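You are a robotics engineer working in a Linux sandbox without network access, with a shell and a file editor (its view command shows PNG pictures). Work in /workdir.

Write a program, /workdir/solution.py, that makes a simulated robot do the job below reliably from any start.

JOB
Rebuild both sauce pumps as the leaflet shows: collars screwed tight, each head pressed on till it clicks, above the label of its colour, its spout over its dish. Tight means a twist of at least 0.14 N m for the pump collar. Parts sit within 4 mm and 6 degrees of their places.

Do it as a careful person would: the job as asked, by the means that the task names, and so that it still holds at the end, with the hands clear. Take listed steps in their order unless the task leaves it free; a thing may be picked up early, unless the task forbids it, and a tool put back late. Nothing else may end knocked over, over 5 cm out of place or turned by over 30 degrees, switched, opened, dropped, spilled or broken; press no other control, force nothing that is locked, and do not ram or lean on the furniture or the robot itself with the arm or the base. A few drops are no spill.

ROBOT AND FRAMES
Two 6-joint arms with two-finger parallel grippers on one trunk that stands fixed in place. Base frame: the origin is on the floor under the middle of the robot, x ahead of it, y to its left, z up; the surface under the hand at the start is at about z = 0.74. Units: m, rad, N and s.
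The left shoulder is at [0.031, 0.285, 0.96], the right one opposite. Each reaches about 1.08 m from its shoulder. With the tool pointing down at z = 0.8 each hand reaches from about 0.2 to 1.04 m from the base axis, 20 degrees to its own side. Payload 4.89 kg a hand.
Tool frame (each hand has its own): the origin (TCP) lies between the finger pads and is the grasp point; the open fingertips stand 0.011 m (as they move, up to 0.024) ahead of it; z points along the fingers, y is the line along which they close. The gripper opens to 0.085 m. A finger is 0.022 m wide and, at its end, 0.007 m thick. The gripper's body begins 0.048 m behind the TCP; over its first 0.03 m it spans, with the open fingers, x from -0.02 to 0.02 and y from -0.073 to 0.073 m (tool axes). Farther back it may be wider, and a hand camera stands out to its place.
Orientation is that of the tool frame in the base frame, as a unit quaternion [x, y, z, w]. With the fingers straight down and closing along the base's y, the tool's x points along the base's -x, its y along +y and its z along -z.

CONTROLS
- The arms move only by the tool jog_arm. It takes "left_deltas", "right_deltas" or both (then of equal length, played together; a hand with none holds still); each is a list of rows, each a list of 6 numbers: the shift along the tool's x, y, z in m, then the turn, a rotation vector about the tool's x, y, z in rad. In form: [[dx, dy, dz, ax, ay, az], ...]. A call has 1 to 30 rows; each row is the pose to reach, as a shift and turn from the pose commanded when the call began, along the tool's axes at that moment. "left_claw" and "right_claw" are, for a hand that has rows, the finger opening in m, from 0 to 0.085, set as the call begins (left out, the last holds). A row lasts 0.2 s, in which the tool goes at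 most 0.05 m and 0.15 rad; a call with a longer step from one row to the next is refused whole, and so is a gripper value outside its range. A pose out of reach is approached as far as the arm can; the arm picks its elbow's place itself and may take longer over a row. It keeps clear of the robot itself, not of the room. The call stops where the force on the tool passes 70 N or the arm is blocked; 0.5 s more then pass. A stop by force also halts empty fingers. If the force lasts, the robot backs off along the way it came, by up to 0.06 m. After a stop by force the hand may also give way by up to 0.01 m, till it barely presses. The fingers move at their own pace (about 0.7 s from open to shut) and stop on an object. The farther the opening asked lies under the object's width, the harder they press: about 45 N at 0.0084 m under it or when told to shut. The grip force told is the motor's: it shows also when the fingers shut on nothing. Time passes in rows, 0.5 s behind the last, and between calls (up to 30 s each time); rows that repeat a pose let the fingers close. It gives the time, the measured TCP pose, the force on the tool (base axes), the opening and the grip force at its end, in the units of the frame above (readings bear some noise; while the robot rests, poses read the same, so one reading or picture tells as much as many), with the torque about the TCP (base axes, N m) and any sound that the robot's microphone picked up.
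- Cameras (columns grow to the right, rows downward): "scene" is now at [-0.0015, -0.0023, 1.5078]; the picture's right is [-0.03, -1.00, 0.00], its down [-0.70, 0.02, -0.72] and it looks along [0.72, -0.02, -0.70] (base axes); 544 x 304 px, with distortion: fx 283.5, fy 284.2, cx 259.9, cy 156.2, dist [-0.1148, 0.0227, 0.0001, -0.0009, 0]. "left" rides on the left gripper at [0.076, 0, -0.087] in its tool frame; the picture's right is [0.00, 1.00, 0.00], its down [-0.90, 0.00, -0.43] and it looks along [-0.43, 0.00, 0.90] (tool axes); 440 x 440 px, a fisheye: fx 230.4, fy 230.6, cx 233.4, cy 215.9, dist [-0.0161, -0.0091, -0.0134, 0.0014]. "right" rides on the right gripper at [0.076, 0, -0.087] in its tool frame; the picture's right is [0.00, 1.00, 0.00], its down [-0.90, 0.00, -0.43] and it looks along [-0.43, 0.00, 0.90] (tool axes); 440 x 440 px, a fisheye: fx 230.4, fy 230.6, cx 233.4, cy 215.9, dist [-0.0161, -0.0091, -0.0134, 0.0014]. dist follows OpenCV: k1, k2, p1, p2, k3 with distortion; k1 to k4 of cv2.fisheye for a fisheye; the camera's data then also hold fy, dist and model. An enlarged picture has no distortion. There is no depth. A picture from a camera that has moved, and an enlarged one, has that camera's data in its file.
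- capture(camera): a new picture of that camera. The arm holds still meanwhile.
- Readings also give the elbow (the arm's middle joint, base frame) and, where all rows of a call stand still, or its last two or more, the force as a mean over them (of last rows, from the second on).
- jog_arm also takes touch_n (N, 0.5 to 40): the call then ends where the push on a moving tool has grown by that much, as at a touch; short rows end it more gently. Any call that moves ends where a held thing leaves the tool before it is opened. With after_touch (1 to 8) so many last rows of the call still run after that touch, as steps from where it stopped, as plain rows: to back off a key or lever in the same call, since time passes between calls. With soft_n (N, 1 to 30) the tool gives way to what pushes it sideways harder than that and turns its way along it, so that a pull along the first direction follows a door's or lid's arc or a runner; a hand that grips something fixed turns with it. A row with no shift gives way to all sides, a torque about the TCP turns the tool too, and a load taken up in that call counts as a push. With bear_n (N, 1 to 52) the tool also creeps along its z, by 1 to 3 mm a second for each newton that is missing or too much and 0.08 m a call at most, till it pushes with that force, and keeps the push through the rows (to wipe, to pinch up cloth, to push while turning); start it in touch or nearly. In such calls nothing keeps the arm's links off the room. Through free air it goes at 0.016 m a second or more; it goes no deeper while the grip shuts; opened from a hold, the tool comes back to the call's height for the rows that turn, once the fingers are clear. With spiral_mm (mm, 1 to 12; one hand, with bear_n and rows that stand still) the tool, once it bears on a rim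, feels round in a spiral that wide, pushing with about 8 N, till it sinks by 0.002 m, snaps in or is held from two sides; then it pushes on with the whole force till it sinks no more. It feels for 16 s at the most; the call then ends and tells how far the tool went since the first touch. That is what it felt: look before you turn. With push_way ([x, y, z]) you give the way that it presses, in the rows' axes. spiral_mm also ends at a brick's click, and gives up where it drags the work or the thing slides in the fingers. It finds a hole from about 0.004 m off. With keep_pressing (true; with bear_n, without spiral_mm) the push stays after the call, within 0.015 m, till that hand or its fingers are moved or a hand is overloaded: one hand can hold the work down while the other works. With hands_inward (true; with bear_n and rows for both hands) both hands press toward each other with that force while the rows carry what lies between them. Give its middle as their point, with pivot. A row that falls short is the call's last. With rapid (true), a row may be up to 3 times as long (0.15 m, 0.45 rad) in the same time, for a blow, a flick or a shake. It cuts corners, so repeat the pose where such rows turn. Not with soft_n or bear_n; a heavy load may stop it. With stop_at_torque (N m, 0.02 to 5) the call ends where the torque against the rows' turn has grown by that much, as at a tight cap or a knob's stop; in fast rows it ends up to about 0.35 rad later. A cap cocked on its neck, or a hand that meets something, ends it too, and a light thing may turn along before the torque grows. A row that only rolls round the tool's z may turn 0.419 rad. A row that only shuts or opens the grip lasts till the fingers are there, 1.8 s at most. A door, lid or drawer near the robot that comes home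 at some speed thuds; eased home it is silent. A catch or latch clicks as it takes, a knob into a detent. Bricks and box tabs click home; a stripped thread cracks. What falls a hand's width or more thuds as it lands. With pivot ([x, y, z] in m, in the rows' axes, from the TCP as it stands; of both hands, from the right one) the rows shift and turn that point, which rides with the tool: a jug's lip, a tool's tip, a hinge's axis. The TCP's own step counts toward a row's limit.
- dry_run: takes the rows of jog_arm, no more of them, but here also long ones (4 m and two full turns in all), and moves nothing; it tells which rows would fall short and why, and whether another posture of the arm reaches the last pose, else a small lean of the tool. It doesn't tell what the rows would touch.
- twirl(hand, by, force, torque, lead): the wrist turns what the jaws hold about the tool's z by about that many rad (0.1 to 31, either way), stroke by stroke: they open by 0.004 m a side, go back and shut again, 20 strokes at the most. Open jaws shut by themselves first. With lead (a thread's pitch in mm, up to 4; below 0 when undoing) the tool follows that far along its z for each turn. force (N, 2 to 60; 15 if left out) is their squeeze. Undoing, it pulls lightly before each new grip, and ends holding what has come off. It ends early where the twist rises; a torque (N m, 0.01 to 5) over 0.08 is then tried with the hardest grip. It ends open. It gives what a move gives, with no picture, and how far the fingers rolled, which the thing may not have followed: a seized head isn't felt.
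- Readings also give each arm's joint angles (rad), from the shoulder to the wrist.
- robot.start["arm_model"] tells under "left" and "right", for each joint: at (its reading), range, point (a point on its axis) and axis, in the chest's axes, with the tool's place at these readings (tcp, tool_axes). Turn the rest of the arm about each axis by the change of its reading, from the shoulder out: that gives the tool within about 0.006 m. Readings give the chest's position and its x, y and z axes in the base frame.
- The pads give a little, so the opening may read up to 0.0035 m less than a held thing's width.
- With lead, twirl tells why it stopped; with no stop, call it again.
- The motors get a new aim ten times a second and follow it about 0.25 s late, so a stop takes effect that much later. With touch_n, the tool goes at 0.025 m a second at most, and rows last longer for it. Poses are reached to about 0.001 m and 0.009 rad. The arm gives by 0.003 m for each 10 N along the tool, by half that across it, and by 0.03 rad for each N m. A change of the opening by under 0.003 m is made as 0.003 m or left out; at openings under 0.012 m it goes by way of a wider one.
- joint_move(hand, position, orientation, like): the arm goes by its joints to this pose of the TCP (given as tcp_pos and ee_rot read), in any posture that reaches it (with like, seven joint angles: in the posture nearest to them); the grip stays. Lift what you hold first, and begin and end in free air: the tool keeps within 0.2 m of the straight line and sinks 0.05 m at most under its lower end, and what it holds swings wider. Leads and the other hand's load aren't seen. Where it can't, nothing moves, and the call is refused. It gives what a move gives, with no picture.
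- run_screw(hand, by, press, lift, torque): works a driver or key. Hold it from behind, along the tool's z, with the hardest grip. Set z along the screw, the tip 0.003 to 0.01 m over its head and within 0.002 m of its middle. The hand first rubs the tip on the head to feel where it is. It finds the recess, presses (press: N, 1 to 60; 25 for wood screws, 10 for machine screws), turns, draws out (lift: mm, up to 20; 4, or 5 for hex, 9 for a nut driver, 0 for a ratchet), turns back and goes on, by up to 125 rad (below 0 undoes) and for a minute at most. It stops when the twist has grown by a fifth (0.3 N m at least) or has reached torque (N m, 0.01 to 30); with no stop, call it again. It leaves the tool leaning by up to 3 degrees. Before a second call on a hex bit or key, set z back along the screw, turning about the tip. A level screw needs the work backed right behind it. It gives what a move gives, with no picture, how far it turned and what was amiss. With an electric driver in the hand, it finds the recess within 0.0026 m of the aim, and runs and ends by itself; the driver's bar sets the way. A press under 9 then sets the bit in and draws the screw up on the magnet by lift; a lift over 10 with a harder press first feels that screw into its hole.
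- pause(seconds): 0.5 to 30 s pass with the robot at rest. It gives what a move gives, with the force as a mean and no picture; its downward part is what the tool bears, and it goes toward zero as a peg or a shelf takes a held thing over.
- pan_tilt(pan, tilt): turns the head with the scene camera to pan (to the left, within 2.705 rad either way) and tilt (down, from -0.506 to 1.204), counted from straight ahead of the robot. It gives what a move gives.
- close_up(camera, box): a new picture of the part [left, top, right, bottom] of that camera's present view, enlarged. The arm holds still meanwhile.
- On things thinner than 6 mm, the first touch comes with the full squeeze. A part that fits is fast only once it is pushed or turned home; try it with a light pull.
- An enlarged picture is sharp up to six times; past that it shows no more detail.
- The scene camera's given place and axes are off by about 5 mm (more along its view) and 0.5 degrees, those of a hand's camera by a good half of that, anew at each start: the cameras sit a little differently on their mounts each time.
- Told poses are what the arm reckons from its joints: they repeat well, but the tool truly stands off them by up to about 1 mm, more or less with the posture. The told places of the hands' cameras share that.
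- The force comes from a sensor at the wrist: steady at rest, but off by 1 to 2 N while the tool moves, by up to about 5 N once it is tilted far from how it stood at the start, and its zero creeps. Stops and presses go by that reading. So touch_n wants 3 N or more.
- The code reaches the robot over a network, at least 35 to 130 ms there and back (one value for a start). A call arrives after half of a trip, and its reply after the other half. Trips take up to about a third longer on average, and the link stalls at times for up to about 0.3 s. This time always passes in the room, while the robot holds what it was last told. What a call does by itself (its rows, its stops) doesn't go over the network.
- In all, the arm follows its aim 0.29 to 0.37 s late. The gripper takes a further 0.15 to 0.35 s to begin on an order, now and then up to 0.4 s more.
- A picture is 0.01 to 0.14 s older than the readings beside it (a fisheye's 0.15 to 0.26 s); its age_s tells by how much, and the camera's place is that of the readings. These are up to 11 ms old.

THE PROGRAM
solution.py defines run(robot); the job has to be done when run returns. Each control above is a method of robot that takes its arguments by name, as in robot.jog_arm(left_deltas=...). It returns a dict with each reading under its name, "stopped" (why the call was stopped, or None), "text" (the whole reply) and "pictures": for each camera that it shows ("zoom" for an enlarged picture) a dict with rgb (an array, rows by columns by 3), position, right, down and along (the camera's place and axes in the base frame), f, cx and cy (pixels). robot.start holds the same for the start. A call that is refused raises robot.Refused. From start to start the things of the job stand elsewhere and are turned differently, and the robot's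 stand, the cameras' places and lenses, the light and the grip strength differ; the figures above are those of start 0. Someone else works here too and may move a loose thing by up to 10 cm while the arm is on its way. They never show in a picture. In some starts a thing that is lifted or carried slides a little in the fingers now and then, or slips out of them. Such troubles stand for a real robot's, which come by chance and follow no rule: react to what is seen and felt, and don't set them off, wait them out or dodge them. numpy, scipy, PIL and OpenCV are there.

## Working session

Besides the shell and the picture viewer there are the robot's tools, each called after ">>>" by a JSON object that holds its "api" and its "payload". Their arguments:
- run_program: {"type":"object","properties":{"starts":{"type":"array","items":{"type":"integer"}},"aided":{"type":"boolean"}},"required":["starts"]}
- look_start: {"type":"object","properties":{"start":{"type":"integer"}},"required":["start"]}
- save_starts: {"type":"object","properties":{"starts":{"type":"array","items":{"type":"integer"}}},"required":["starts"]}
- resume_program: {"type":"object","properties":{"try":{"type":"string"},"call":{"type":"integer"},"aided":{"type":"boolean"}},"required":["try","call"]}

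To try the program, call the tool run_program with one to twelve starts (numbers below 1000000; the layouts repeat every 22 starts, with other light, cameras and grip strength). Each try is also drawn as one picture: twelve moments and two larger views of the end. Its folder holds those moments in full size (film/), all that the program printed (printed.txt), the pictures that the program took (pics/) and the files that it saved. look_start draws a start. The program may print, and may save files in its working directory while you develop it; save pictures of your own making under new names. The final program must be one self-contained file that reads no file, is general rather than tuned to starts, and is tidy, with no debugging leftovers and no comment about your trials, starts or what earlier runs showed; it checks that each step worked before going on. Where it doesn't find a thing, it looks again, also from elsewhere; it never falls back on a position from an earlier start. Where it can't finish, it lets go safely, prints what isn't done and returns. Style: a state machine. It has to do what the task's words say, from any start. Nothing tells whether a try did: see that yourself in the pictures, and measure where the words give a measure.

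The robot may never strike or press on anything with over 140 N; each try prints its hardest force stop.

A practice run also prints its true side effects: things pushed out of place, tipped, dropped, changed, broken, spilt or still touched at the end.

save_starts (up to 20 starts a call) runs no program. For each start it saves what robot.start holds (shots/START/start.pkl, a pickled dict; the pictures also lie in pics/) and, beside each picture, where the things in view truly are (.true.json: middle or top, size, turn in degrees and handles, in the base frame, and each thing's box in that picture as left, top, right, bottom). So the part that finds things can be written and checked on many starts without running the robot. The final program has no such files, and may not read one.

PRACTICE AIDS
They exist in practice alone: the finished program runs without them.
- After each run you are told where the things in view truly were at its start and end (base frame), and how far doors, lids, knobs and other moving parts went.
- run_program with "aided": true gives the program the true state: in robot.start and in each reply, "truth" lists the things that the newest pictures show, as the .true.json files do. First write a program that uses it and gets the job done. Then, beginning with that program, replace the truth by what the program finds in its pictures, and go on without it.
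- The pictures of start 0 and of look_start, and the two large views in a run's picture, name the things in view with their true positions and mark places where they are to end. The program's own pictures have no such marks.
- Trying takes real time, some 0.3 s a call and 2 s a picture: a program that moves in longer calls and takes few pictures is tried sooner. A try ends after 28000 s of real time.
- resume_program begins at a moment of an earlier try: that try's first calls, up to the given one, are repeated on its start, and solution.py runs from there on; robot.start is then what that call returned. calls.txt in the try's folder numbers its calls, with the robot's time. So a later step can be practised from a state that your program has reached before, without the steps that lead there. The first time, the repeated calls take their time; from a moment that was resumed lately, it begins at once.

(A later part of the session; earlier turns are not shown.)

```bash
cd /workdir && n=$(grep -n "DROP in insert red head" runs/023_start71/log.txt | head -1 | cut -d: -f1); sed -n "$((n-8)),$((n+75))p" runs/023_start71/log.txt | cut -c1-200
```

```text
AIM 855s (real 826) 
      #384 857s jog_a r n3  [837.6 -42.8 989.5] F [0.3 -0.5 -1.1] T [0.10 0.01 0.00] w39.5/38  
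    fit371 red head [385] m0.46 n92 d [-0.1 0.1 -0.2] [0.1 -0.0 -0.6] at [839.9 -43.6 196.4] err[0.2 0.3 -0.4] yaw -95.3/-95.0 tilt 0.4/2
    fit372 red head [385] m0.46 n92 d [0.1 0.1 -0.4] [0.1 -0.1 -0.7] at [839.8 -43.6 196.6] err[0.1 0.3 -0.3] yaw -95.2/-95.0 tilt 0.3/2
    fit373 red head [385] m0.47 n92 d [0.2 0.1 -0.5] [0.1 0.1 -0.7] at [839.6 -43.5 196.7] err[-0.1 0.4 -0.0] yaw -95.3/-95.0 tilt 0.4/2
    fit374 piston [383, 385] m0.63 n60 d [-0.0 -0.0 0.0] [0.2 -0.4 -0.0] at [841.2 -43.1 95.1] err[-0.2 -0.1 0.6] yaw -20.5/-78.0 tilt 0.5/0
INSERT 857s (real 829) 
      #386 858s jog_a r n2 {'touch_n': 6.0} [837.8 -41.9 980.6] F [0.0 -0.1 -0.4] T [0.04 0.01 0.00] w39.5/38  
  DROP in insert red head 0.38
      #387 860s jog_a r n1 {'right_claw': 0.052000000000000005} [837.8 -41.9 980.6] F [-0.1 0.0 0.2] T [0.03 0.00 0.00] w52.4/0  
      #388 861s jog_a r n1 {'right_claw': 0.03} [837.7 -41.9 980.6] F [0.1 0.0 0.2] T [0.01 0.01 -0.01] w30.4/0  
  !! TROUBLE Trouble('the red head is not in the fingers')
  ?? SETBACK the red head is not in the fingers.
RECOVER 861s (real 837) red head right pitch -10 at [635 -124 739] -> red head of the right pump [840 -43 918] cost 0.40
      #389 863s pause r n0 {'seconds': 1.0} [837.8 -41.9 980.6] F [0.0 -0.1 0.0] T [0.04 -0.01 0.00] w30.4/0  
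RELEASE 863s (real 840) 
      #390 864s jog_a r n1 {'right_claw': 0.052000000000000005} [837.8 -41.9 980.6] F [-0.1 -0.1 0.0] T [0.04 -0.02 -0.01] w52.4/0  
      #391 866s jog_a r n4  [829.6 -39.1 1029.5] F [0.3 0.1 -0.4] T [0.03 0.05 -0.02] w52.4/0  
INSPECT 866s (real 843) 
    fit375 red head [392] m0.07 n113 d [-1.3 2.9 -1.4] [0.8 -0.8 -7.6] at [838.3 -45.5 176.6] err[4.0 0.9 26.9] yaw -103.4/-97.0 tilt 1.2/39
    fit376 red head [392] m0.04 n114 d [0.5 1.3 -0.4] [11.5 -0.6 -6.6] at [840.8 -41.8 176.6] err[6.1 -0.3 27.9] yaw -102.6/-97.0 tilt 11.4/39
    fit377 red head [392] m0.12 n138 d [-1.5 3.3 -2.4] [-0.6 -0.3 -3.9] at [838.2 -41.8 221.4] err[4.0 2.0 25.9] yaw 80.3/-97.0 tilt 179.1/39
    fit378 red head [392] m0.06 n113 d [-1.0 1.7 -1.7] [1.0 -1.1 -7.4] at [838.5 -45.4 176.4] err[4.1 0.9 26.7] yaw -103.3/-97.0 tilt 1.5/39
    fit379 red head [392] m0.07 n116 d [-2.0 1.2 -1.0] [14.8 -9.0 -3.6] at [841.4 -38.0 182.6] err[3.6 0.8 27.5] yaw -98.5/-97.0 tilt 17.4/39
    fit380 red head [392] m0.08 n138 d [1.3 0.8 -0.3] [-3.0 -1.9 -6.6] at [839.5 -43.2 224.8] err[6.2 1.6 28.1] yaw 77.4/-97.0 tilt 176.4/39
    fit381 red head [392] m0.12 n112 d [-2.1 2.5 -1.8] [1.4 -4.9 -3.3] at [837.9 -41.7 171.6] err[1.6 1.6 19.0] yaw -99.2/-97.0 tilt 5.1/39
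    fit382 red head [392] m0.08 n107 d [-5.2 2.0 -5.0] [-0.8 -7.8 -4.3] at [837.5 -43.2 171.0] err[0.4 1.6 16.0] yaw -100.2/-97.0 tilt 7.8/39
    fit383 red head [392] m0.08 n138 d [1.3 0.9 -1.0] [-1.1 1.5 -4.0] at [842.4 -42.9 214.0] err[7.5 0.9 19.9] yaw 80.1/-97.0 tilt 178.2/39
      #393 868s jog_a r n8  [821.9 -151.8 1107.7] F [-0.4 0.2 1.4] T [-0.08 -0.07 -0.06] w52.4/0  
    fit384 red head [392, 394] m0.09 n228 d [4.8 1.4 8.3] [-0.2 -0.3 -9.0] at [844.1 -48.0 186.1] err[10.3 -0.1 36.6] yaw -104.8/-97.0 tilt 0.7/39
    fit385 red head [392, 394] m0.09 n208 d [5.5 -4.3 1.6] [4.5 -9.8 -2.2] at [849.1 -47.3 186.2] err[11.1 -5.9 29.9] yaw -97.5/-97.0 tilt 10.9/39
    fit386 red head [392, 394] m0.05 n275 d [-3.2 2.4 -5.5] [-1.2 0.4 -5.0] at [837.0 -43.0 217.8] err[2.6 1.3 22.8] yaw 79.2/-97.0 tilt 178.6/39
    fit387 red head [392, 394] m0.07 n225 d [5.4 -0.3 4.2] [-0.9 1.1 -9.1] at [844.5 -48.6 181.1] err[11.4 -0.4 32.7] yaw -105.0/-97.0 tilt 1.4/39
    fit388 red head [392, 394] m0.07 n218 d [5.2 -0.2 2.9] [-0.6 -0.6 -8.6] at [844.7 -48.5 180.9] err[10.8 -0.7 31.4] yaw -104.5/-97.0 tilt 0.9/39
    fit389 red head [392, 394] m0.06 n275 d [-5.8 1.8 -12.5] [0.5 1.1 -7.2] at [834.5 -45.6 210.1] err[0.2 1.1 16.0] yaw 76.9/-97.0 tilt 178.9/39
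    fit390 red head [392, 394] m0.07 n217 d [3.9 -3.3 -12.5] [0.1 0.3 -8.9] at [843.1 -51.5 157.3] err[9.6 -3.8 8.5] yaw -104.8/-97.0 tilt 0.2/39
    fit391 red head [392, 394] m0.06 n209 d [-6.2 -5.0 -1.6] [-3.8 -12.6 0.4] at [838.2 -47.6 178.4] err[-0.6 -5.4 19.4] yaw -95.8/-97.0 tilt 13.2/39
    fit392 red head [392, 394] m0.11 n278 d [-4.8 -1.3 -13.3] [-2.6 -1.9 -7.9] at [833.1 -46.6 204.4] err[0.1 -0.7 7.7] yaw 76.2/-97.0 tilt 176.7/39
    fit393 red head [394] m0.10 n108 d [3.5 -6.5 -0.1] [2.1 0.2 5.6] at [844.3 -45.3 177.1] err[9.3 -9.0 28.2] yaw -90.1/-97.0 tilt 2.0/39
    fit394 red head [394] m0.13 n109 d [4.7 -7.2 -1.3] [0.3 -1.2 4.9] at [845.9 -46.4 177.1] err[10.3 -8.8 27.0] yaw -90.9/-97.0 tilt 1.4/39
    fit395 red head [394] m0.12 n140 d [-5.4 -2.2 -2.2] [3.9 1.9 16.1] at [836.4 -36.1 219.9] err[1.2 -5.2 26.1] yaw 100.3/-97.0 tilt 175.9/39
    fit396 red head [394] m0.10 n107 d [3.7 -7.3 -1.4] [2.3 0.6 6.1] at [844.3 -44.6 175.6] err[9.6 -8.6 27.1] yaw -89.9/-97.0 tilt 2.3/39
    fit397 red head [394] m0.11 n106 d [4.8 -8.4 -1.1] [1.5 -1.6 5.2] at [846.0 -45.7 177.5] err[10.3 -8.8 27.4] yaw -90.7/-97.0 tilt 2.2/39
    fit398 red head [394] m0.06 n139 d [-6.1 -1.4 -2.5] [2.7 0.8 12.9] at [835.1 -35.7 220.3] err[-0.0 -2.9 25.9] yaw 97.0/-97.0 tilt 177.2/39
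    fit399 red head [394] m0.11 n109 d [4.7 -6.5 -1.5] [-1.0 1.2 6.0] at [845.3 -43.9 167.6] err[10.7 -6.5 19.4] yaw -89.9/-97.0 tilt 1.5/39
    fit400 red head [394] m0.10 n107 d [6.4 -6.3 -0.4] [-1.2 -2.8 4.6] at [848.1 -45.2 171.8] err[12.0 -6.8 20.6] yaw -91.3/-97.0 tilt 3.1/39
    fit401 red head [394] m0.19 n139 d [-6.9 -8.5 -7.0] [-0.3 -3.5 1.0] at [830.6 -49.3 211.5] err[-2.8 -8.9 14.0] yaw 85.1/-97.0 tilt 176.4/39
      #395 870s jog_a r n5  [776.6 -67.6 1121.4] F [0.0 -0.5 0.7] T [0.08 0.01 -0.03] w52.4/0  
    fit402 red head [392, 394, 396] m0.06 n335 d [3.8 -0.7 2.8] [0.2 0.7 -5.5] at [843.7 -47.6 179.8] err[9.7 -2.4 31.1] yaw -101.3/-97.0 tilt 0.4/39
    fit403 red head [392, 394, 396] m0.08 n327 d [5.5 0.4 1.7] [3.0 -2.7 -6.8] at [846.4 -46.3 180.9] err[11.2 -1.2 30.0] yaw -102.5/-97.0 tilt 4.1/39
    fit404 red head [392, 394, 396] m0.09 n414 d [-2.6 1.5 -1.1] [-0.7 -1.1 -2.8] at [836.6 -42.7 223.2] err[2.6 0.1 27.2] yaw 81.4/-97.0 tilt 178.4/39
    fit405 red head [392, 394, 396] m0.07 n336 d [3.3 -1.3 3.2] [1.1 1.2 -5.3] at [843.1 -46.9 179.7] err[9.4 -2.2 31.7] yaw -101.2/-97.0 tilt 1.6/39
    fit406 red head [392, 394, 396] m0.06 n321 d [-9.3 2.3 -1.9] [-0.2 -7.1 -2.4] at [833.4 -41.3 180.9] err[-3.7 1.9 26.6] yaw -98.2/-97.0 tilt 7.1/39
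    fit407 red head [392, 394, 396] m0.06 n414 d [-1.3 0.7 1.4] [-1.4 -2.1 -1.7] at [837.2 -41.1 226.5] err[3.4 0.9 29.8] yaw 82.4/-97.0 tilt 177.4/39
    fit408 red head [392, 394, 396] m0.07 n330 d [-4.8 1.1 -5.1] [-1.2 -1.0 -0.6] at [835.5 -41.1 165.7] err[0.4 1.2 15.8] yaw -96.6/-97.0 tilt 1.6/39
    fit409 red head [392, 394, 396] m0.10 n319 d [-7.1 1.6 -1.0] [2.3 -10.7 -0.6] at [836.8 -39.8 177.0] err[-1.5 1.2 20.0] yaw -96.2/-97.0 tilt 11.0/39
    fit410 red head [392, 394, 396] m0.07 n417 d [-4.5 1.4 -15.8] [1.5 0.6 -1.9] at [836.1 -42.9 199.6] err[1.3 0.4 5.1] yaw 82.2/-97.0 tilt 178.4/39
    fit411 red head [396] m0.14 n108 d [-7.5 2.1 -7.4] [-2.5 -1.3 -1.3] at [832.9 -41.7 171.3] err[-2.4 1.5 20.9] yaw -97.1/-97.0 tilt 3.1/39
    fit412 red head [396] m0.03 n111 d [-5.9 2.9 -1.8] [0.7 0.3 -3.0] at [834.3 -41.9 175.4] err[-0.2 1.3 26.5] yaw -98.8/-97.0 tilt 0.6/39
    fit413 red head [396] m0.11 n140 d [1.4 1.6 -3.1] [-0.5 -1.0 -3.2] at [840.6 -43.1 221.2] err[6.6 0.2 25.2] yaw 81.0/-97.0 tilt 178.6/39
    fit414 red head [396] m0.09 n110 d [-6.8 1.3 -8.9] [-1.1 -0.6 -1.5] at [833.4 -41.6 169.1] err[-1.5 1.3 19.6] yaw -97.4/-97.0 tilt 1.3/39
    fit415 red head [396] m0.06 n108 d [-4.2 1.5 -1.7] [2.1 -2.1 -2.6] at [836.8 -41.4 177.2] err[1.4 1.0 26.8] yaw -98.5/-97.0 tilt 3.0/39
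    fit416 red head [396] m0.10 n141 d [-0.3 0.4 -1.0] [-1.6 0.4 -3.0] at [840.1 -42.3 222.3] err[5.4 0.6 27.4] yaw 81.1/-97.0 tilt 178.3/39
    fit417 red head [396] m0.11 n106 d [-4.4 0.4 -6.4] [-2.3 -0.7 -1.3] at [835.8 -42.3 164.3] err[0.9 0.9 14.6] yaw -97.2/-97.0 tilt 2.4/39
    fit418 red head [396] m0.17 n113 d [-7.0 1.6 -2.5] [-2.4 3.6 -1.9] at [831.7 -42.5 165.1] err[-1.4 1.2 18.5] yaw -97.7/-97.0 tilt 4.3/39
    fit419 red head [396] m0.17 n140 d [-14.9 2.5 -2.6] [-0.5 0.5 -3.1] at [825.6 -41.1 213.0] err[-9.1 2.3 18.3] yaw 81.0/-97.0 tilt 179.3/39
  !! TROUBLE Trouble('the red head is not where it was')
  ?? SETBACK the red head is not where it was.
RECOVER 870s (real 848) red head right pitch -10 at [841 -43 918] -> red head of the right pump [840 -43 918] cost 0.40
      #397 873s pause r n0 {'seconds': 1.0} [776.6 -67.6 1121.4] F [0.0 -0.5 0.5] T [0.06 0.00 -0.04] w52.4/0  
      #398 874s jog_a r n1 {'right_claw': 0.052000000000000005} [776.6 -67.6 1121.4] F [0.0 -0.4 0.7] T [0.05 0.01 -0.03] w52.4/0  
SURVEY 874s (real 849) 
  found: red head [794 -29 882] 0.28 FALSE | true: red pump head [793 -37 912] tilt 39 MISSED
CHOOSE 924s (real 896) 
APPROACH 924s (real 896) cream head left pitch -10 at [647 432 740] -> cream head of the left pump [853 70 917] cost 0.46
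      #435 938s jog_a l n1 {'left_claw': 0.052000000000000005} [839.2 148.9 1050.7] F [-0.4 -0.3 -0.9] T [0.01 -0.05 0.02] w52.1/0  
      #436 941s jog_a l n12  [634.4 433.0 843.1] F [-0.1 -0.4 -0.3] T [0.06 -0.05 0.03] w52.1/0  
    fit420 cream head [437] m0.55 n119 d [-0.9 -0.2 0.4] [0.2 1.8 0.1] at [645.8 431.6 0.1] err[0.2 0.3 0.3] yaw -20.8/-21.0 tilt 0.8/0
GRIP 941s (real 903) 
      #438 944s jog_a l n8 {'touch_n': 6.0} [643.3 432.0 793.1] F [-0.2 -0.2 -0.1] T [0.04 -0.04 0.03] w52.1/0  
      #439 946s jog_a l n1 {'left_claw': 0.03} [643.3 432.0 793.1] F [-0.1 -0.1 -0.1] T [0.06 -0.03 0.03] w39.5/38  
      #440 947s jog_a l n4  [671.9 432.0 828.4] F [-0.1 -0.3 -1.2] T [0.04 -0.03 -0.01] w39.5/37  
CARRY 947s (real 906) 
      #441 956s jog_a l n28  [823.2 72.4 998.5] F [-0.2 -0.1 -1.4] T [-0.01 -0.03 0.00] w39.5/37  
```

```bash
cd /workdir && sed -n 258,364p runs/023_start74/log.txt | cut -c1-170 | awk 'NR<12 || /m0\.[2-9]/ || !/fit/' ; sed -n 489,606p runs/023_start74/log.txt | cut -c1-170 | grep -v "m0\.[01]"| head -70
```

```text
    fit88 lid [210, 212] m0.46 n198 d [-0.0 -0.0 -0.3] [0.0 0.0 0.1] at [817.8 142.4 97.7] err[0.8 -0.6 -0.3] yaw 97.7/-82.0 tilt 0.0/0
INSERT 333s (real 287) 
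      #213 336s jog_a l n7 {'touch_n': 6.0} [818.2 142.3 965.9] F [-0.1 0.3 -1.0] T [-0.05 -0.01 0.01] w29.6/35  
  DROP in insert barrel 0.27
      #214 337s jog_a l n1 {'left_claw': 0.041999999999999996} [818.2 142.3 966.0] F [-0.2 0.2 -0.3] T [-0.03 -0.02 0.01] w42.4/0  
      #215 339s jog_a l n1 {'left_claw': 0.019999999999999997} [818.2 142.3 966.0] F [-0.2 0.0 -0.2] T [0.00 -0.01 0.01] w19.6/0  
  !! TROUBLE Trouble('the barrel is not in the fingers')
  ?? SETBACK the barrel is not in the fingers.
RECOVER 339s (real 291) barrel left pitch 0 at [621 25 741] -> barrel of the left pump [818 142 761] cost 0.06
      #216 340s pause r n0 {'seconds': 1.0} [449.4 -620.2 1119.7] F [0.8 -0.1 -0.2] T [0.03 0.11 -0.04] w60.4/0  
RELEASE 340s (real 292) 
      #217 342s jog_a l n1 {'left_claw': 0.041999999999999996} [818.2 142.3 966.0] F [-0.4 0.1 -0.5] T [-0.02 -0.03 0.00] w42.4/0  
      #218 343s jog_a l n4  [818.2 142.4 1015.9] F [-0.3 0.6 -0.9] T [-0.09 -0.05 -0.01] w42.4/0  
INSPECT 343s (real 293) 
    fit89 barrel [219] m0.22 n97 d [3.6 1.3 0.8] [-0.2 0.4 -0.4] at [821.1 143.5 21.8] err[4.5 1.6 -14.2] yaw 21.5/45.0 tilt 0.5/0
    fit90 barrel [219] m0.23 n98 d [4.6 0.6 0.3] [-0.3 0.5 -2.5] at [822.0 142.7 21.3] err[5.6 0.9 -14.7] yaw 30.8/45.0 tilt 0.5/0
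    fit92 barrel [219] m0.22 n98 d [3.4 -0.4 5.7] [-1.5 0.3 1.6] at [820.6 140.1 26.7] err[3.9 -0.4 -9.3] yaw 23.5/45.0 tilt 1.5/0
    fit95 barrel [219] m0.26 n43 d [5.4 2.1 -0.1] [-0.8 1.2 -0.3] at [825.4 145.9 142.8] err[7.2 3.0 -15.2] yaw -158.4/45.0 tilt 178.6/0
    fit96 barrel [219] m0.20 n40 d [5.0 2.2 0.7] [-0.7 0.4 0.0] at [823.3 145.8 143.7] err[5.9 3.1 -14.3] yaw -169.5/45.0 tilt 179.2/0
    fit97 barrel [219] m0.25 n42 d [5.4 2.0 -0.0] [-0.9 1.1 0.1] at [825.3 145.8 142.9] err[7.1 3.0 -15.0] yaw -146.6/45.0 tilt 178.6/0
    fit98 barrel [219] m0.20 n97 d [4.0 2.1 0.7] [-0.2 0.5 0.6] at [821.1 144.7 21.7] err[4.7 2.9 -14.3] yaw -82.0/45.0 tilt 0.5/0
    fit99 barrel [219] m0.22 n97 d [3.3 1.3 0.8] [0.0 0.7 1.3] at [820.4 143.9 21.8] err[4.2 1.9 -14.2] yaw -69.8/45.0 tilt 0.7/0
    fit102 barrel [219] m0.23 n97 d [2.3 -1.5 1.6] [-2.5 2.4 3.7] at [816.9 138.4 22.7] err[2.4 -0.9 -13.4] yaw -67.4/45.0 tilt 3.5/0
    fit103 barrel [219] m0.21 n95 d [2.6 1.9 5.2] [0.4 1.2 -0.3] at [818.5 144.9 26.2] err[2.7 2.4 -9.8] yaw -94.3/45.0 tilt 1.3/0
    fit104 barrel [219] m0.25 n42 d [5.7 1.6 -0.2] [-0.8 1.3 0.1] at [825.5 145.9 142.7] err[7.1 3.0 -15.2] yaw 97.5/45.0 tilt 178.5/0
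    fit105 barrel [219] m0.20 n40 d [5.2 1.8 0.7] [-0.7 0.4 0.1] at [823.3 145.8 143.6] err[5.8 3.0 -14.3] yaw 86.1/45.0 tilt 179.2/0
    fit106 barrel [219] m0.26 n41 d [5.6 1.7 -0.0] [-0.8 1.3 0.2] at [825.4 145.9 142.9] err[7.0 3.1 -15.1] yaw 109.1/45.0 tilt 178.5/0
    fit107 barrel [219] m0.26 n104 d [-0.3 -0.6 0.8] [0.0 0.2 0.2] at [816.8 142.0 36.7] err[-0.0 -0.1 0.7] yaw -67.4/45.0 tilt 0.2/0
    fit108 barrel [219] m0.34 n101 d [0.8 -1.1 0.8] [-0.2 -0.4 5.8] at [817.9 141.5 36.7] err[0.5 -0.3 0.7] yaw -50.4/45.0 tilt 0.4/0
    fit109 barrel [219] m0.30 n104 d [0.7 -0.8 0.6] [-0.1 -0.3 4.6] at [817.8 141.8 36.6] err[0.5 -0.2 0.6] yaw -74.5/45.0 tilt 0.3/0
    fit110 barrel [219] m0.32 n104 d [-1.5 -0.1 1.2] [0.7 1.3 2.0] at [814.1 143.2 37.2] err[-1.4 0.5 1.2] yaw -65.7/45.0 tilt 1.5/0
    fit111 barrel [219] m0.43 n100 d [-0.3 -1.8 1.3] [-0.9 0.2 9.3] at [816.6 139.8 37.2] err[-0.2 -1.2 1.2] yaw -46.9/45.0 tilt 1.0/0
    fit112 barrel [219] m0.30 n101 d [-2.5 -1.1 1.9] [-0.3 2.1 0.5] at [812.4 141.2 37.9] err[-2.4 -0.5 1.8] yaw -78.7/45.0 tilt 2.1/0
    fit113 barrel [219] m0.41 n38 d [1.8 0.0 -0.8] [-0.2 0.3 -0.0] at [819.7 142.9 157.2] err[2.3 0.7 -0.8] yaw 112.3/45.0 tilt 179.6/0
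    fit114 barrel [219] m0.41 n38 d [1.8 -0.0 -0.7] [-0.2 0.3 0.0] at [819.7 142.9 157.2] err[2.3 0.7 -0.8] yaw 100.9/45.0 tilt 179.6/0
    fit115 barrel [219] m0.42 n38 d [2.0 -0.0 -0.9] [-0.2 0.3 0.0] at [819.7 142.9 157.1] err[2.4 0.7 -0.9] yaw 123.8/45.0 tilt 179.7/0
    fit116 barrel [219] m0.48 n99 d [0.1 -0.5 1.0] [0.1 -0.1 -7.2] at [817.2 142.1 36.9] err[0.1 -0.0 0.9] yaw -44.5/45.0 tilt 0.2/0
    fit117 barrel [219] m0.32 n99 d [-0.0 0.0 0.9] [0.3 -0.0 -1.3] at [817.1 142.6 36.8] err[0.1 0.2 0.8] yaw -27.1/45.0 tilt 0.4/0
    fit118 barrel [219] m0.48 n99 d [0.1 -0.5 1.0] [0.1 -0.1 4.2] at [817.2 142.1 36.9] err[0.1 -0.0 0.9] yaw -44.6/45.0 tilt 0.2/0
    fit119 barrel [219] m0.48 n99 d [-0.0 -0.6 1.1] [0.2 -0.1 -7.2] at [817.3 142.2 37.1] err[0.1 -0.0 1.1] yaw -44.5/45.0 tilt 0.2/0
    fit120 barrel [219] m0.31 n99 d [-0.5 -0.5 1.4] [0.2 0.3 -0.1] at [816.3 142.3 37.3] err[-0.4 0.0 1.3] yaw -25.9/45.0 tilt 0.4/0
    fit121 barrel [219] m0.48 n99 d [-0.0 -0.6 1.2] [0.2 -0.2 4.1] at [817.2 142.1 37.1] err[0.1 -0.0 1.1] yaw -44.6/45.0 tilt 0.2/0
    fit122 barrel [219] m0.42 n38 d [1.6 0.1 -0.6] [-0.1 0.4 0.0] at [819.6 142.9 157.4] err[2.2 0.8 -0.6] yaw 142.7/45.0 tilt 179.5/0
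    fit123 barrel [219] m0.40 n38 d [1.8 0.0 -0.7] [-0.1 0.3 -0.0] at [819.7 142.9 157.3] err[2.3 0.7 -0.7] yaw 131.2/45.0 tilt 179.6/0
    fit124 barrel [219] m0.43 n38 d [2.0 -0.0 -0.9] [-0.2 0.3 0.0] at [819.8 142.9 157.0] err[2.5 0.7 -1.0] yaw 154.2/45.0 tilt 179.7/0
    fit125 barrel [219] m0.28 n99 d [0.4 -0.7 0.8] [-0.0 -0.2 2.4] at [817.5 141.8 36.7] err[0.3 -0.2 0.7] yaw -5.1/45.0 tilt 0.2/0
    fit126 barrel [219] m0.29 n100 d [0.1 -0.7 0.9] [0.0 -0.1 -0.9] at [817.2 141.9 36.8] err[0.1 -0.1 0.8] yaw 3.1/45.0 tilt 0.1/0
    fit127 barrel [219] m0.30 n99 d [-0.1 -0.5 1.0] [0.1 0.0 -0.4] at [817.0 142.1 36.9] err[0.0 -0.1 0.9] yaw -19.3/45.0 tilt 0.1/0
    fit128 barrel [219] m0.29 n100 d [-0.8 -0.3 1.4] [0.4 0.5 0.6] at [815.7 142.7 37.3] err[-0.7 0.2 1.3] yaw -6.9/45.0 tilt 0.7/0
    fit129 barrel [219] m0.30 n100 d [-1.1 -0.7 1.5] [0.0 0.8 -0.8] at [815.2 141.9 37.4] err[-0.9 -0.2 1.4] yaw 3.1/45.0 tilt 0.8/0
    fit130 barrel [219] m0.30 n99 d [-2.1 -0.6 1.8] [0.2 1.8 -1.0] at [813.1 142.2 37.7] err[-2.0 -0.1 1.7] yaw -20.0/45.0 tilt 1.8/0
    fit131 barrel [219] m0.42 n38 d [1.9 0.1 -0.8] [-0.1 0.3 -0.0] at [819.7 142.9 157.1] err[2.3 0.8 -0.9] yaw 172.5/45.0 tilt 179.6/0
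    fit132 barrel [219] m0.40 n38 d [1.7 -0.0 -0.7] [-0.2 0.4 0.0] at [819.7 142.9 157.3] err[2.2 0.7 -0.7] yaw 161.0/45.0 tilt 179.6/0
    fit133 barrel [219] m0.42 n38 d [2.1 -0.1 -0.9] [-0.2 0.2 0.0] at [819.8 142.9 157.0] err[2.5 0.7 -1.0] yaw -176.0/45.0 tilt 179.7/0
      #220 345s jog_a l n3  [818.4 132.6 1002.3] F [0.2 0.0 -1.2] T [0.00 0.01 0.00] w42.4/0  
    fit134 barrel [219, 221] m0.21 n195 d [5.1 1.3 1.4] [-0.5 -0.0 3.1] at [822.6 143.4 22.4] err[5.6 1.9 -13.6] yaw 25.0/45.0 tilt 0.5/0
    fit135 barrel [219, 221] m0.23 n195 d [5.1 1.4 2.1] [0.0 -0.0 -0.6] at [822.6 143.5 23.1] err[5.6 1.4 -12.9] yaw 32.8/45.0 tilt 0.1/0
    fit137 barrel [219, 221] m0.20 n195 d [4.3 0.7 1.0] [-1.1 0.1 1.2] at [821.7 141.6 22.0] err[4.8 0.7 -14.0] yaw 23.2/45.0 tilt 1.1/0
    fit138 barrel [219, 221] m0.21 n192 d [5.6 -0.1 0.7] [-1.9 -1.1 -1.8] at [824.2 140.0 21.8] err[6.1 -0.1 -14.3] yaw 31.6/45.0 tilt 2.1/0
    fit144 barrel [219, 221] m0.20 n197 d [5.5 1.4 1.1] [-0.3 0.0 0.2] at [822.6 143.9 22.1] err[5.6 2.2 -13.9] yaw -70.9/45.0 tilt 0.3/0
    fit147 barrel [219, 221] m0.20 n193 d [4.1 -0.1 1.3] [-1.2 0.4 2.6] at [820.8 141.2 22.3] err[4.2 0.5 -13.7] yaw -68.5/45.0 tilt 1.3/0
    fit148 barrel [219, 221] m0.20 n190 d [4.4 3.2 2.6] [1.5 0.4 0.3] at [821.0 147.3 23.6] err[4.5 3.8 -12.4] yaw -93.7/45.0 tilt 1.5/0
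    fit152 barrel [219, 221] m0.32 n208 d [0.1 0.3 0.6] [0.5 -0.1 5.7] at [817.2 142.9 36.6] err[0.1 0.4 0.6] yaw -61.9/45.0 tilt 0.5/0
    fit153 barrel [219, 221] m0.48 n198 d [-0.1 -0.5 0.7] [0.1 -0.0 11.6] at [817.0 142.1 36.7] err[0.0 -0.0 0.7] yaw -44.6/45.0 tilt 0.1/0
    fit154 barrel [219, 221] m0.30 n205 d [0.6 -0.4 0.5] [0.1 -0.3 4.4] at [817.8 142.1 36.5] err[0.4 0.0 0.5] yaw -74.7/45.0 tilt 0.3/0
    fit155 barrel [219, 221] m0.28 n208 d [-0.4 -1.7 1.1] [-0.9 0.1 -0.3] at [816.6 140.0 37.0] err[-0.2 -1.1 1.0] yaw -68.0/45.0 tilt 0.9/0
    fit156 barrel [219, 221] m0.43 n199 d [-0.1 -1.4 0.9] [-0.6 -0.0 10.0] at [817.1 140.6 36.8] err[0.0 -0.8 0.8] yaw -46.2/45.0 tilt 0.6/0
    fit157 barrel [219, 221] m0.29 n203 d [-0.9 -0.4 1.0] [0.3 0.6 0.0] at [815.5 142.4 36.9] err[-0.8 0.1 0.9] yaw -79.1/45.0 tilt 0.7/0
    fit158 barrel [219, 221] m0.41 n76 d [1.2 0.5 0.2] [0.1 0.5 0.0] at [819.4 142.8 158.2] err[1.8 0.9 0.2] yaw 112.4/45.0 tilt 179.5/0
    fit159 barrel [219, 221] m0.41 n76 d [1.3 0.3 0.4] [-0.0 0.4 -0.0] at [819.3 142.9 158.3] err[1.9 0.9 0.3] yaw 100.9/45.0 tilt 179.6/0
    fit160 barrel [219, 221] m0.41 n76 d [1.5 0.7 -0.4] [0.2 0.5 0.0] at [819.6 142.8 157.6] err[2.1 1.0 -0.4] yaw 123.8/45.0 tilt 179.5/0
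    fit161 barrel [219, 221] m0.48 n198 d [-0.1 -0.5 0.7] [0.1 -0.0 -7.2] at [817.0 142.1 36.7] err[0.0 -0.0 0.7] yaw -44.5/45.0 tilt 0.1/0
    fit162 barrel [219, 221] m0.31 n199 d [0.4 0.3 0.5] [0.5 -0.2 -9.0] at [817.5 142.9 36.4] err[0.3 0.4 0.4] yaw -34.9/45.0 tilt 0.5/0
    fit163 barrel [219, 221] m0.48 n198 d [-0.1 -0.5 0.7] [0.1 -0.0 4.2] at [817.0 142.1 36.7] err[0.0 -0.0 0.7] yaw -44.6/45.0 tilt 0.1/0
    fit164 barrel [219, 221] m0.47 n198 d [-0.1 -0.6 0.8] [0.1 -0.0 -7.2] at [817.0 142.1 36.7] err[0.0 -0.0 0.7] yaw -44.5/45.0 tilt 0.1/0
    fit165 barrel [219, 221] m0.31 n198 d [0.0 -0.2 0.7] [0.5 -0.1 -3.8] at [817.3 142.9 36.6] err[0.2 0.4 0.6] yaw -29.6/45.0 tilt 0.5/0
    fit166 barrel [219, 221] m0.48 n198 d [-0.1 -0.6 0.8] [0.1 -0.0 4.2] at [817.0 142.1 36.7] err[0.0 -0.0 0.7] yaw -44.6/45.0 tilt 0.1/0
    fit167 barrel [219, 221] m0.41 n76 d [1.3 0.6 0.3] [0.1 0.4 -0.0] at [819.4 142.9 158.3] err[1.9 1.0 0.3] yaw 142.7/45.0 tilt 179.5/0
    fit168 barrel [219, 221] m0.40 n76 d [1.2 0.4 0.4] [0.0 0.4 -0.0] at [819.3 142.8 158.3] err[1.8 0.9 0.3] yaw 131.2/45.0 tilt 179.5/0
    fit169 barrel [219, 221] m0.41 n76 d [1.4 0.5 -0.3] [0.1 0.5 0.0] at [819.6 142.9 157.7] err[2.1 1.0 -0.3] yaw 154.2/45.0 tilt 179.5/0
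    fit170 barrel [219, 221] m0.29 n200 d [0.2 -0.4 0.7] [0.1 -0.1 1.2] at [817.3 142.2 36.6] err[0.2 0.0 0.6] yaw -6.4/45.0 tilt 0.2/0
    fit171 barrel [219, 221] m0.31 n202 d [0.1 0.1 0.6] [0.3 -0.1 3.9] at [817.2 142.6 36.5] err[0.2 0.3 0.5] yaw 7.9/45.0 tilt 0.4/0
    fit172 barrel [219, 221] m0.30 n198 d [0.1 -0.3 0.6] [0.2 -0.1 -2.6] at [817.2 142.2 36.6] err[0.1 0.0 0.6] yaw -21.6/45.0 tilt 0.2/0
    fit173 barrel [219, 221] m0.30 n199 d [0.1 -0.1 0.6] [0.5 -0.2 0.0] at [817.5 143.0 36.6] err[0.3 0.4 0.6] yaw -7.5/45.0 tilt 0.6/0
    fit174 barrel [219, 221] m0.30 n200 d [-0.6 -0.1 0.8] [0.4 0.4 -2.2] at [816.1 142.9 36.7] err[-0.4 0.4 0.7] yaw 1.8/45.0 tilt 0.6/0
    fit175 barrel [219, 221] m0.29 n198 d [-0.1 -0.1 0.7] [0.6 0.0 -2.4] at [817.0 143.1 36.6] err[0.0 0.5 0.6] yaw -21.4/45.0 tilt 0.6/0
    fit176 barrel [219, 221] m0.40 n76 d [1.3 0.4 0.3] [0.0 0.4 0.0] at [819.4 142.9 158.2] err[1.9 0.9 0.3] yaw 172.5/45.0 tilt 179.6/0
    fit177 barrel [219, 221] m0.41 n76 d [1.3 0.3 0.4] [0.0 0.4 -0.0] at [819.3 142.8 158.3] err[1.9 0.9 0.3] yaw 161.0/45.0 tilt 179.5/0
    fit178 barrel [219, 221] m0.41 n76 d [1.5 0.6 -0.4] [0.1 0.5 0.0] at [819.6 142.9 157.6] err[2.1 1.0 -0.4] yaw -176.0/45.0 tilt 179.5/0
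  ?? SETBACK the barrel of the left pump sits askew.
CHOOSE 345s (real 300) 
APPROACH 608s (real 538) barrel left pitch -10 at [786 -110 735] -> barrel of the left pump [817 143 762] cost 0.32
      #342 613s jog_a r n17  [449.9 -620.6 1119.9] F [-0.2 0.6 0.0] T [-0.07 0.00 -0.06] w43.2/0  
      #343 618s jog_a l n21  [782.5 -100.3 906.2] F [1.3 -0.2 -0.6] T [0.01 0.17 -0.06] w42.8/0  
    fit238 barrel [344] m0.43 n135 d [1.6 -0.4 1.6] [0.7 -0.1 0.6] at [787.1 -110.2 -3.0] err[0.6 -0.7 -3.0] yaw 30.4/-59.0 tilt 0.7/0
    fit239 barrel [344] m0.38 n134 d [1.7 -0.5 1.3] [0.6 -0.2 -7.1] at [787.2 -110.3 -3.3] err[0.7 -0.9 -3.3] yaw 34.1/-59.0 tilt 0.7/0
    fit240 barrel [344] m0.32 n133 d [1.7 -0.4 1.2] [0.8 -0.1 1.7] at [787.2 -110.3 -3.4] err[0.8 -0.9 -3.4] yaw 20.0/-59.0 tilt 0.8/0
    fit241 barrel [344] m0.62 n134 d [0.5 0.3 5.0] [0.2 -0.6 0.8] at [786.7 -109.4 0.4] err[-0.3 0.6 0.4] yaw 30.6/-59.0 tilt 0.0/0
    fit242 barrel [344] m0.61 n134 d [0.5 0.3 5.0] [0.1 -0.6 -10.2] at [786.7 -109.4 0.4] err[-0.3 0.6 0.4] yaw 31.0/-59.0 tilt 0.0/0
    fit243 barrel [344] m0.46 n131 d [0.5 0.3 5.1] [0.2 -0.6 1.3] at [786.7 -109.3 0.5] err[-0.3 0.7 0.5] yaw 19.6/-59.0 tilt 0.0/0
    fit244 barrel [344] m0.20 n90 d [1.6 -1.4 -0.1] [0.3 -0.3 0.8] at [787.9 -111.6 117.3] err[0.6 -1.4 -4.7] yaw -149.4/-59.0 tilt 179.6/0
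      #345 622s jog_a l n16  [770.0 -83.3 975.1] F [0.4 -0.4 0.4] T [0.08 0.03 -0.04] w42.4/0  
    fit247 barrel [344, 346] m0.54 n260 d [1.2 0.3 4.9] [0.2 -0.5 1.1] at [786.8 -109.5 0.3] err[-0.1 0.5 0.3] yaw 30.9/-59.0 tilt 0.1/0
    fit248 barrel [344, 346] m0.53 n260 d [1.2 0.2 4.9] [0.1 -0.5 -10.1] at [786.8 -109.5 0.3] err[-0.1 0.5 0.3] yaw 31.1/-59.0 tilt 0.1/0
    fit249 barrel [344, 346] m0.54 n259 d [1.1 0.4 4.9] [0.2 -0.5 11.8] at [786.8 -109.5 0.3] err[-0.2 0.5 0.3] yaw 30.1/-59.0 tilt 0.1/0
    fit250 barrel [344, 346] m0.54 n260 d [0.6 0.2 4.9] [0.1 -0.6 1.1] at [786.8 -109.5 0.3] err[-0.1 0.5 0.3] yaw 30.9/-59.0 tilt 0.0/0
    fit251 barrel [344, 346] m0.53 n260 d [0.7 0.1 4.9] [0.1 -0.6 -10.1] at [786.8 -109.5 0.3] err[-0.1 0.5 0.3] yaw 31.1/-59.0 tilt 0.0/0
    fit252 barrel [344, 346] m0.53 n257 d [0.6 0.1 4.9] [0.2 -0.5 11.5] at [786.8 -109.5 0.3] err[-0.2 0.5 0.3] yaw 29.8/-59.0 tilt 0.0/0
      #347 626s jog_a l n16  [782.2 -100.3 910.8] F [0.0 0.6 0.6] T [-0.09 0.00 -0.03] w42.4/0  
GRIP 626s (real 546) 
      #348 629s jog_a l n9 {'touch_n': 6.0} [786.2 -107.9 861.7] F [1.0 -0.3 0.5] T [0.07 0.13 -0.03] w42.4/0  
      #349 631s jog_a l n1 {'left_claw': 0.019999999999999997} [786.2 -107.9 861.8] F [1.1 -0.5 0.8] T [0.11 0.13 -0.03] w29.6/38  
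      #350 632s jog_a l n3  [786.4 -108.2 896.3] F [-0.2 0.2 -0.1] T [-0.03 -0.03 -0.03] w29.6/38  
CARRY 632s (real 549) 
      #351 639s jog_a l n21  [844.1 172.9 1006.5] F [0.4 -0.7 -0.3] T [0.05 0.05 0.00] w29.6/38  
    fit256 lid [352] m0.39 n134 d [-0.3 -0.9 -0.2] [-0.0 -0.0 -0.2] at [818.3 142.5 97.8] err[0.3 0.5 -0.2] yaw 97.8/-82.0 tilt 0.0/0
AIM 639s (real 557) 
      #353 640s jog_a l n3  [816.1 142.0 998.2] F [1.6 0.7 0.1] T [0.15 -0.13 0.00] w29.6/37  
    fit257 barrel [354] m0.21 n109 d [0.0 -0.0 0.3] [-0.1 -0.0 -0.8] at [818.4 142.4 136.8] err[-7.7 -1.7 -0.2] yaw 98.7/9.0 tilt 0.1/12
    fit260 barrel [354] m0.31 n106 d [0.1 -0.0 0.9] [0.2 -8.8 -0.8] at [834.5 144.3 137.3] err[-0.8 -0.9 -0.4] yaw 98.7/9.0 tilt 8.9/12
    fit263 barrel [354] m0.48 n102 d [0.9 0.0 -0.2] [-0.3 -11.8 -1.2] at [838.9 145.7 139.2] err[0.5 -0.3 0.9] yaw 99.1/9.0 tilt 11.9/12
    fit264 barrel [354] m0.41 n104 d [1.0 -0.0 -0.2] [-0.2 -11.8 -0.4] at [838.9 145.8 139.2] err[0.4 -0.3 0.9] yaw 109.5/9.0 tilt 11.9/12
    fit265 barrel [354] m0.41 n103 d [1.0 -0.0 -0.3] [-0.2 -11.8 -0.4] at [838.7 145.7 139.3] err[0.3 -0.4 1.0] yaw 87.2/9.0 tilt 11.9/12
    fit266 lid [352, 354] m0.29 n203 d [-0.2 -0.0 -0.1] [0.0 -0.0 -0.1] at [818.3 142.3 97.9] err[2.3 0.3 -0.1] yaw 97.7/-82.0 tilt 0.0/0
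AIM 640s (real 560) 
      #355 642s jog_a l n4  [818.8 142.9 998.6] F [1.2 2.0 -0.7] T [0.01 -0.16 0.01] w29.6/38  
    fit273 barrel [356] m0.43 n94 d [1.5 -0.0 0.1] [-0.1 -21.1 -1.8] at [838.8 145.3 139.2] err[0.1 -0.3 -0.2] yaw 98.6/9.0 tilt 12.1/12
    fit274 barrel [356] m0.33 n94 d [1.7 -0.1 -0.2] [-0.1 -20.9 -0.6] at [838.2 145.2 139.4] err[-0.3 -0.4 0.0] yaw 108.7/9.0 tilt 11.9/12
    fit275 barrel [356] m0.26 n92 d [1.1 -0.1 0.3] [0.0 -21.8 0.2] at [840.5 145.2 139.2] err[1.1 -0.3 -0.3] yaw 85.4/9.0 tilt 12.8/12
    fit276 lid [352, 356] m0.28 n206 d [-0.0 0.0 -0.1] [-0.0 -0.0 -0.1] at [818.3 142.3 97.9] err[2.3 0.3 -0.1] yaw 97.6/-82.0 tilt 0.0/0
AIM 642s (real 563) 
      #357 644s jog_a l n4  [824.0 143.3 997.1] F [1.4 1.8 1.6] T [0.02 -0.31 0.04] w29.6/38  
    fit277 barrel [358] m0.22 n96 d [1.5 -0.1 1.5] [0.0 -0.1 -0.0] at [817.5 142.9 134.9] err[-9.8 -1.3 -2.1] yaw 97.5/8.0 tilt 0.4/12
    fit283 barrel [358] m0.29 n88 d [1.9 -0.1 1.2] [-0.0 -28.5 -0.4] at [832.3 144.3 135.9] err[-2.9 -0.6 -1.6] yaw 96.1/8.0 tilt 7.8/12
    fit284 barrel [358] m0.23 n91 d [4.5 -0.1 -0.4] [-0.0 -24.3 -0.2] at [822.3 143.2 137.3] err[-8.4 -1.2 0.2] yaw 107.4/8.0 tilt 3.6/12
    fit285 barrel [358] m0.24 n90 d [4.6 -0.1 -0.5] [-0.0 -24.0 -0.1] at [821.8 143.1 137.3] err[-8.7 -1.3 0.2] yaw 84.4/8.0 tilt 3.3/12
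    fit286 lid [352, 358] m0.32 n188 d [0.1 -0.1 -0.2] [-0.0 -0.0 0.1] at [818.4 142.4 97.8] err[2.4 0.4 -0.2] yaw 97.7/-82.0 tilt 0.0/0
AIM 644s (real 566) 
  !! TROUBLE Trouble('the left hand has no free way')
  ?? SETBACK the left hand has no free way.
RECOVER 644s (real 566) barrel left pitch -10 at [787 -110 740] -> barrel of the left pump [818 142 761] cost 0.32
      #359 646s pause r n0 {'seconds': 1.0} [450.0 -620.3 1120.0] F [0.5 1.5 -0.1] T [-0.21 0.09 -0.08] w43.2/0  
CARRY 646s (real 569) 
AIM 646s (real 569) 
  !! TROUBLE Trouble('the left hand has no free way')
  ?? SETBACK the left hand has no free way.
RECOVER 646s (real 572) barrel left pitch -10 at [787 -110 740] -> None [787 -110 740] cost 0.32
      #360 649s pause r n0 {'seconds': 1.0} [450.0 -620.3 1120.0] F [0.6 1.4 -0.1] T [-0.19 0.09 -0.08] w43.2/0  
CARRY 649s (real 576) 
AIM 649s (real 576) 
      #361 656s jog_a l n23  [765.6 -162.9 883.6] F [1.0 0.6 0.0] T [-0.05 0.11 -0.07] w29.6/38  
INSERT 656s (real 591) 
      #363 659s jog_a l n6 {'touch_n': 6.0} [768.2 -162.3 857.4] F [1.1 -0.2 0.5] T [0.07 0.13 -0.07] w29.6/38  
RELEASE 659s (real 593) 
      #364 660s jog_a l n1 {'left_claw': 0.041999999999999996} [768.2 -162.3 857.4] F [1.4 -0.4 1.0] T [0.11 0.18 -0.09] w42.4/0  
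      #365 662s jog_a l n4  [764.0 -146.7 904.7] F [1.6 0.2 0.5] T [0.02 0.20 -0.11] w42.4/0  
INSPECT 662s (real 594) 
      #367 664s jog_a l n9  [742.6 -132.5 971.1] F [1.2 -0.5 -0.5] T [0.06 0.13 -0.05] w42.4/0  
      #369 666s jog_a l n5  [800.5 -58.1 958.4] F [0.7 0.8 0.8] T [-0.04 0.05 -0.07] w42.4/0  
  !! TROUBLE Trouble('the barrel is not where it was')
  ?? SETBACK the barrel is not where it was.
```

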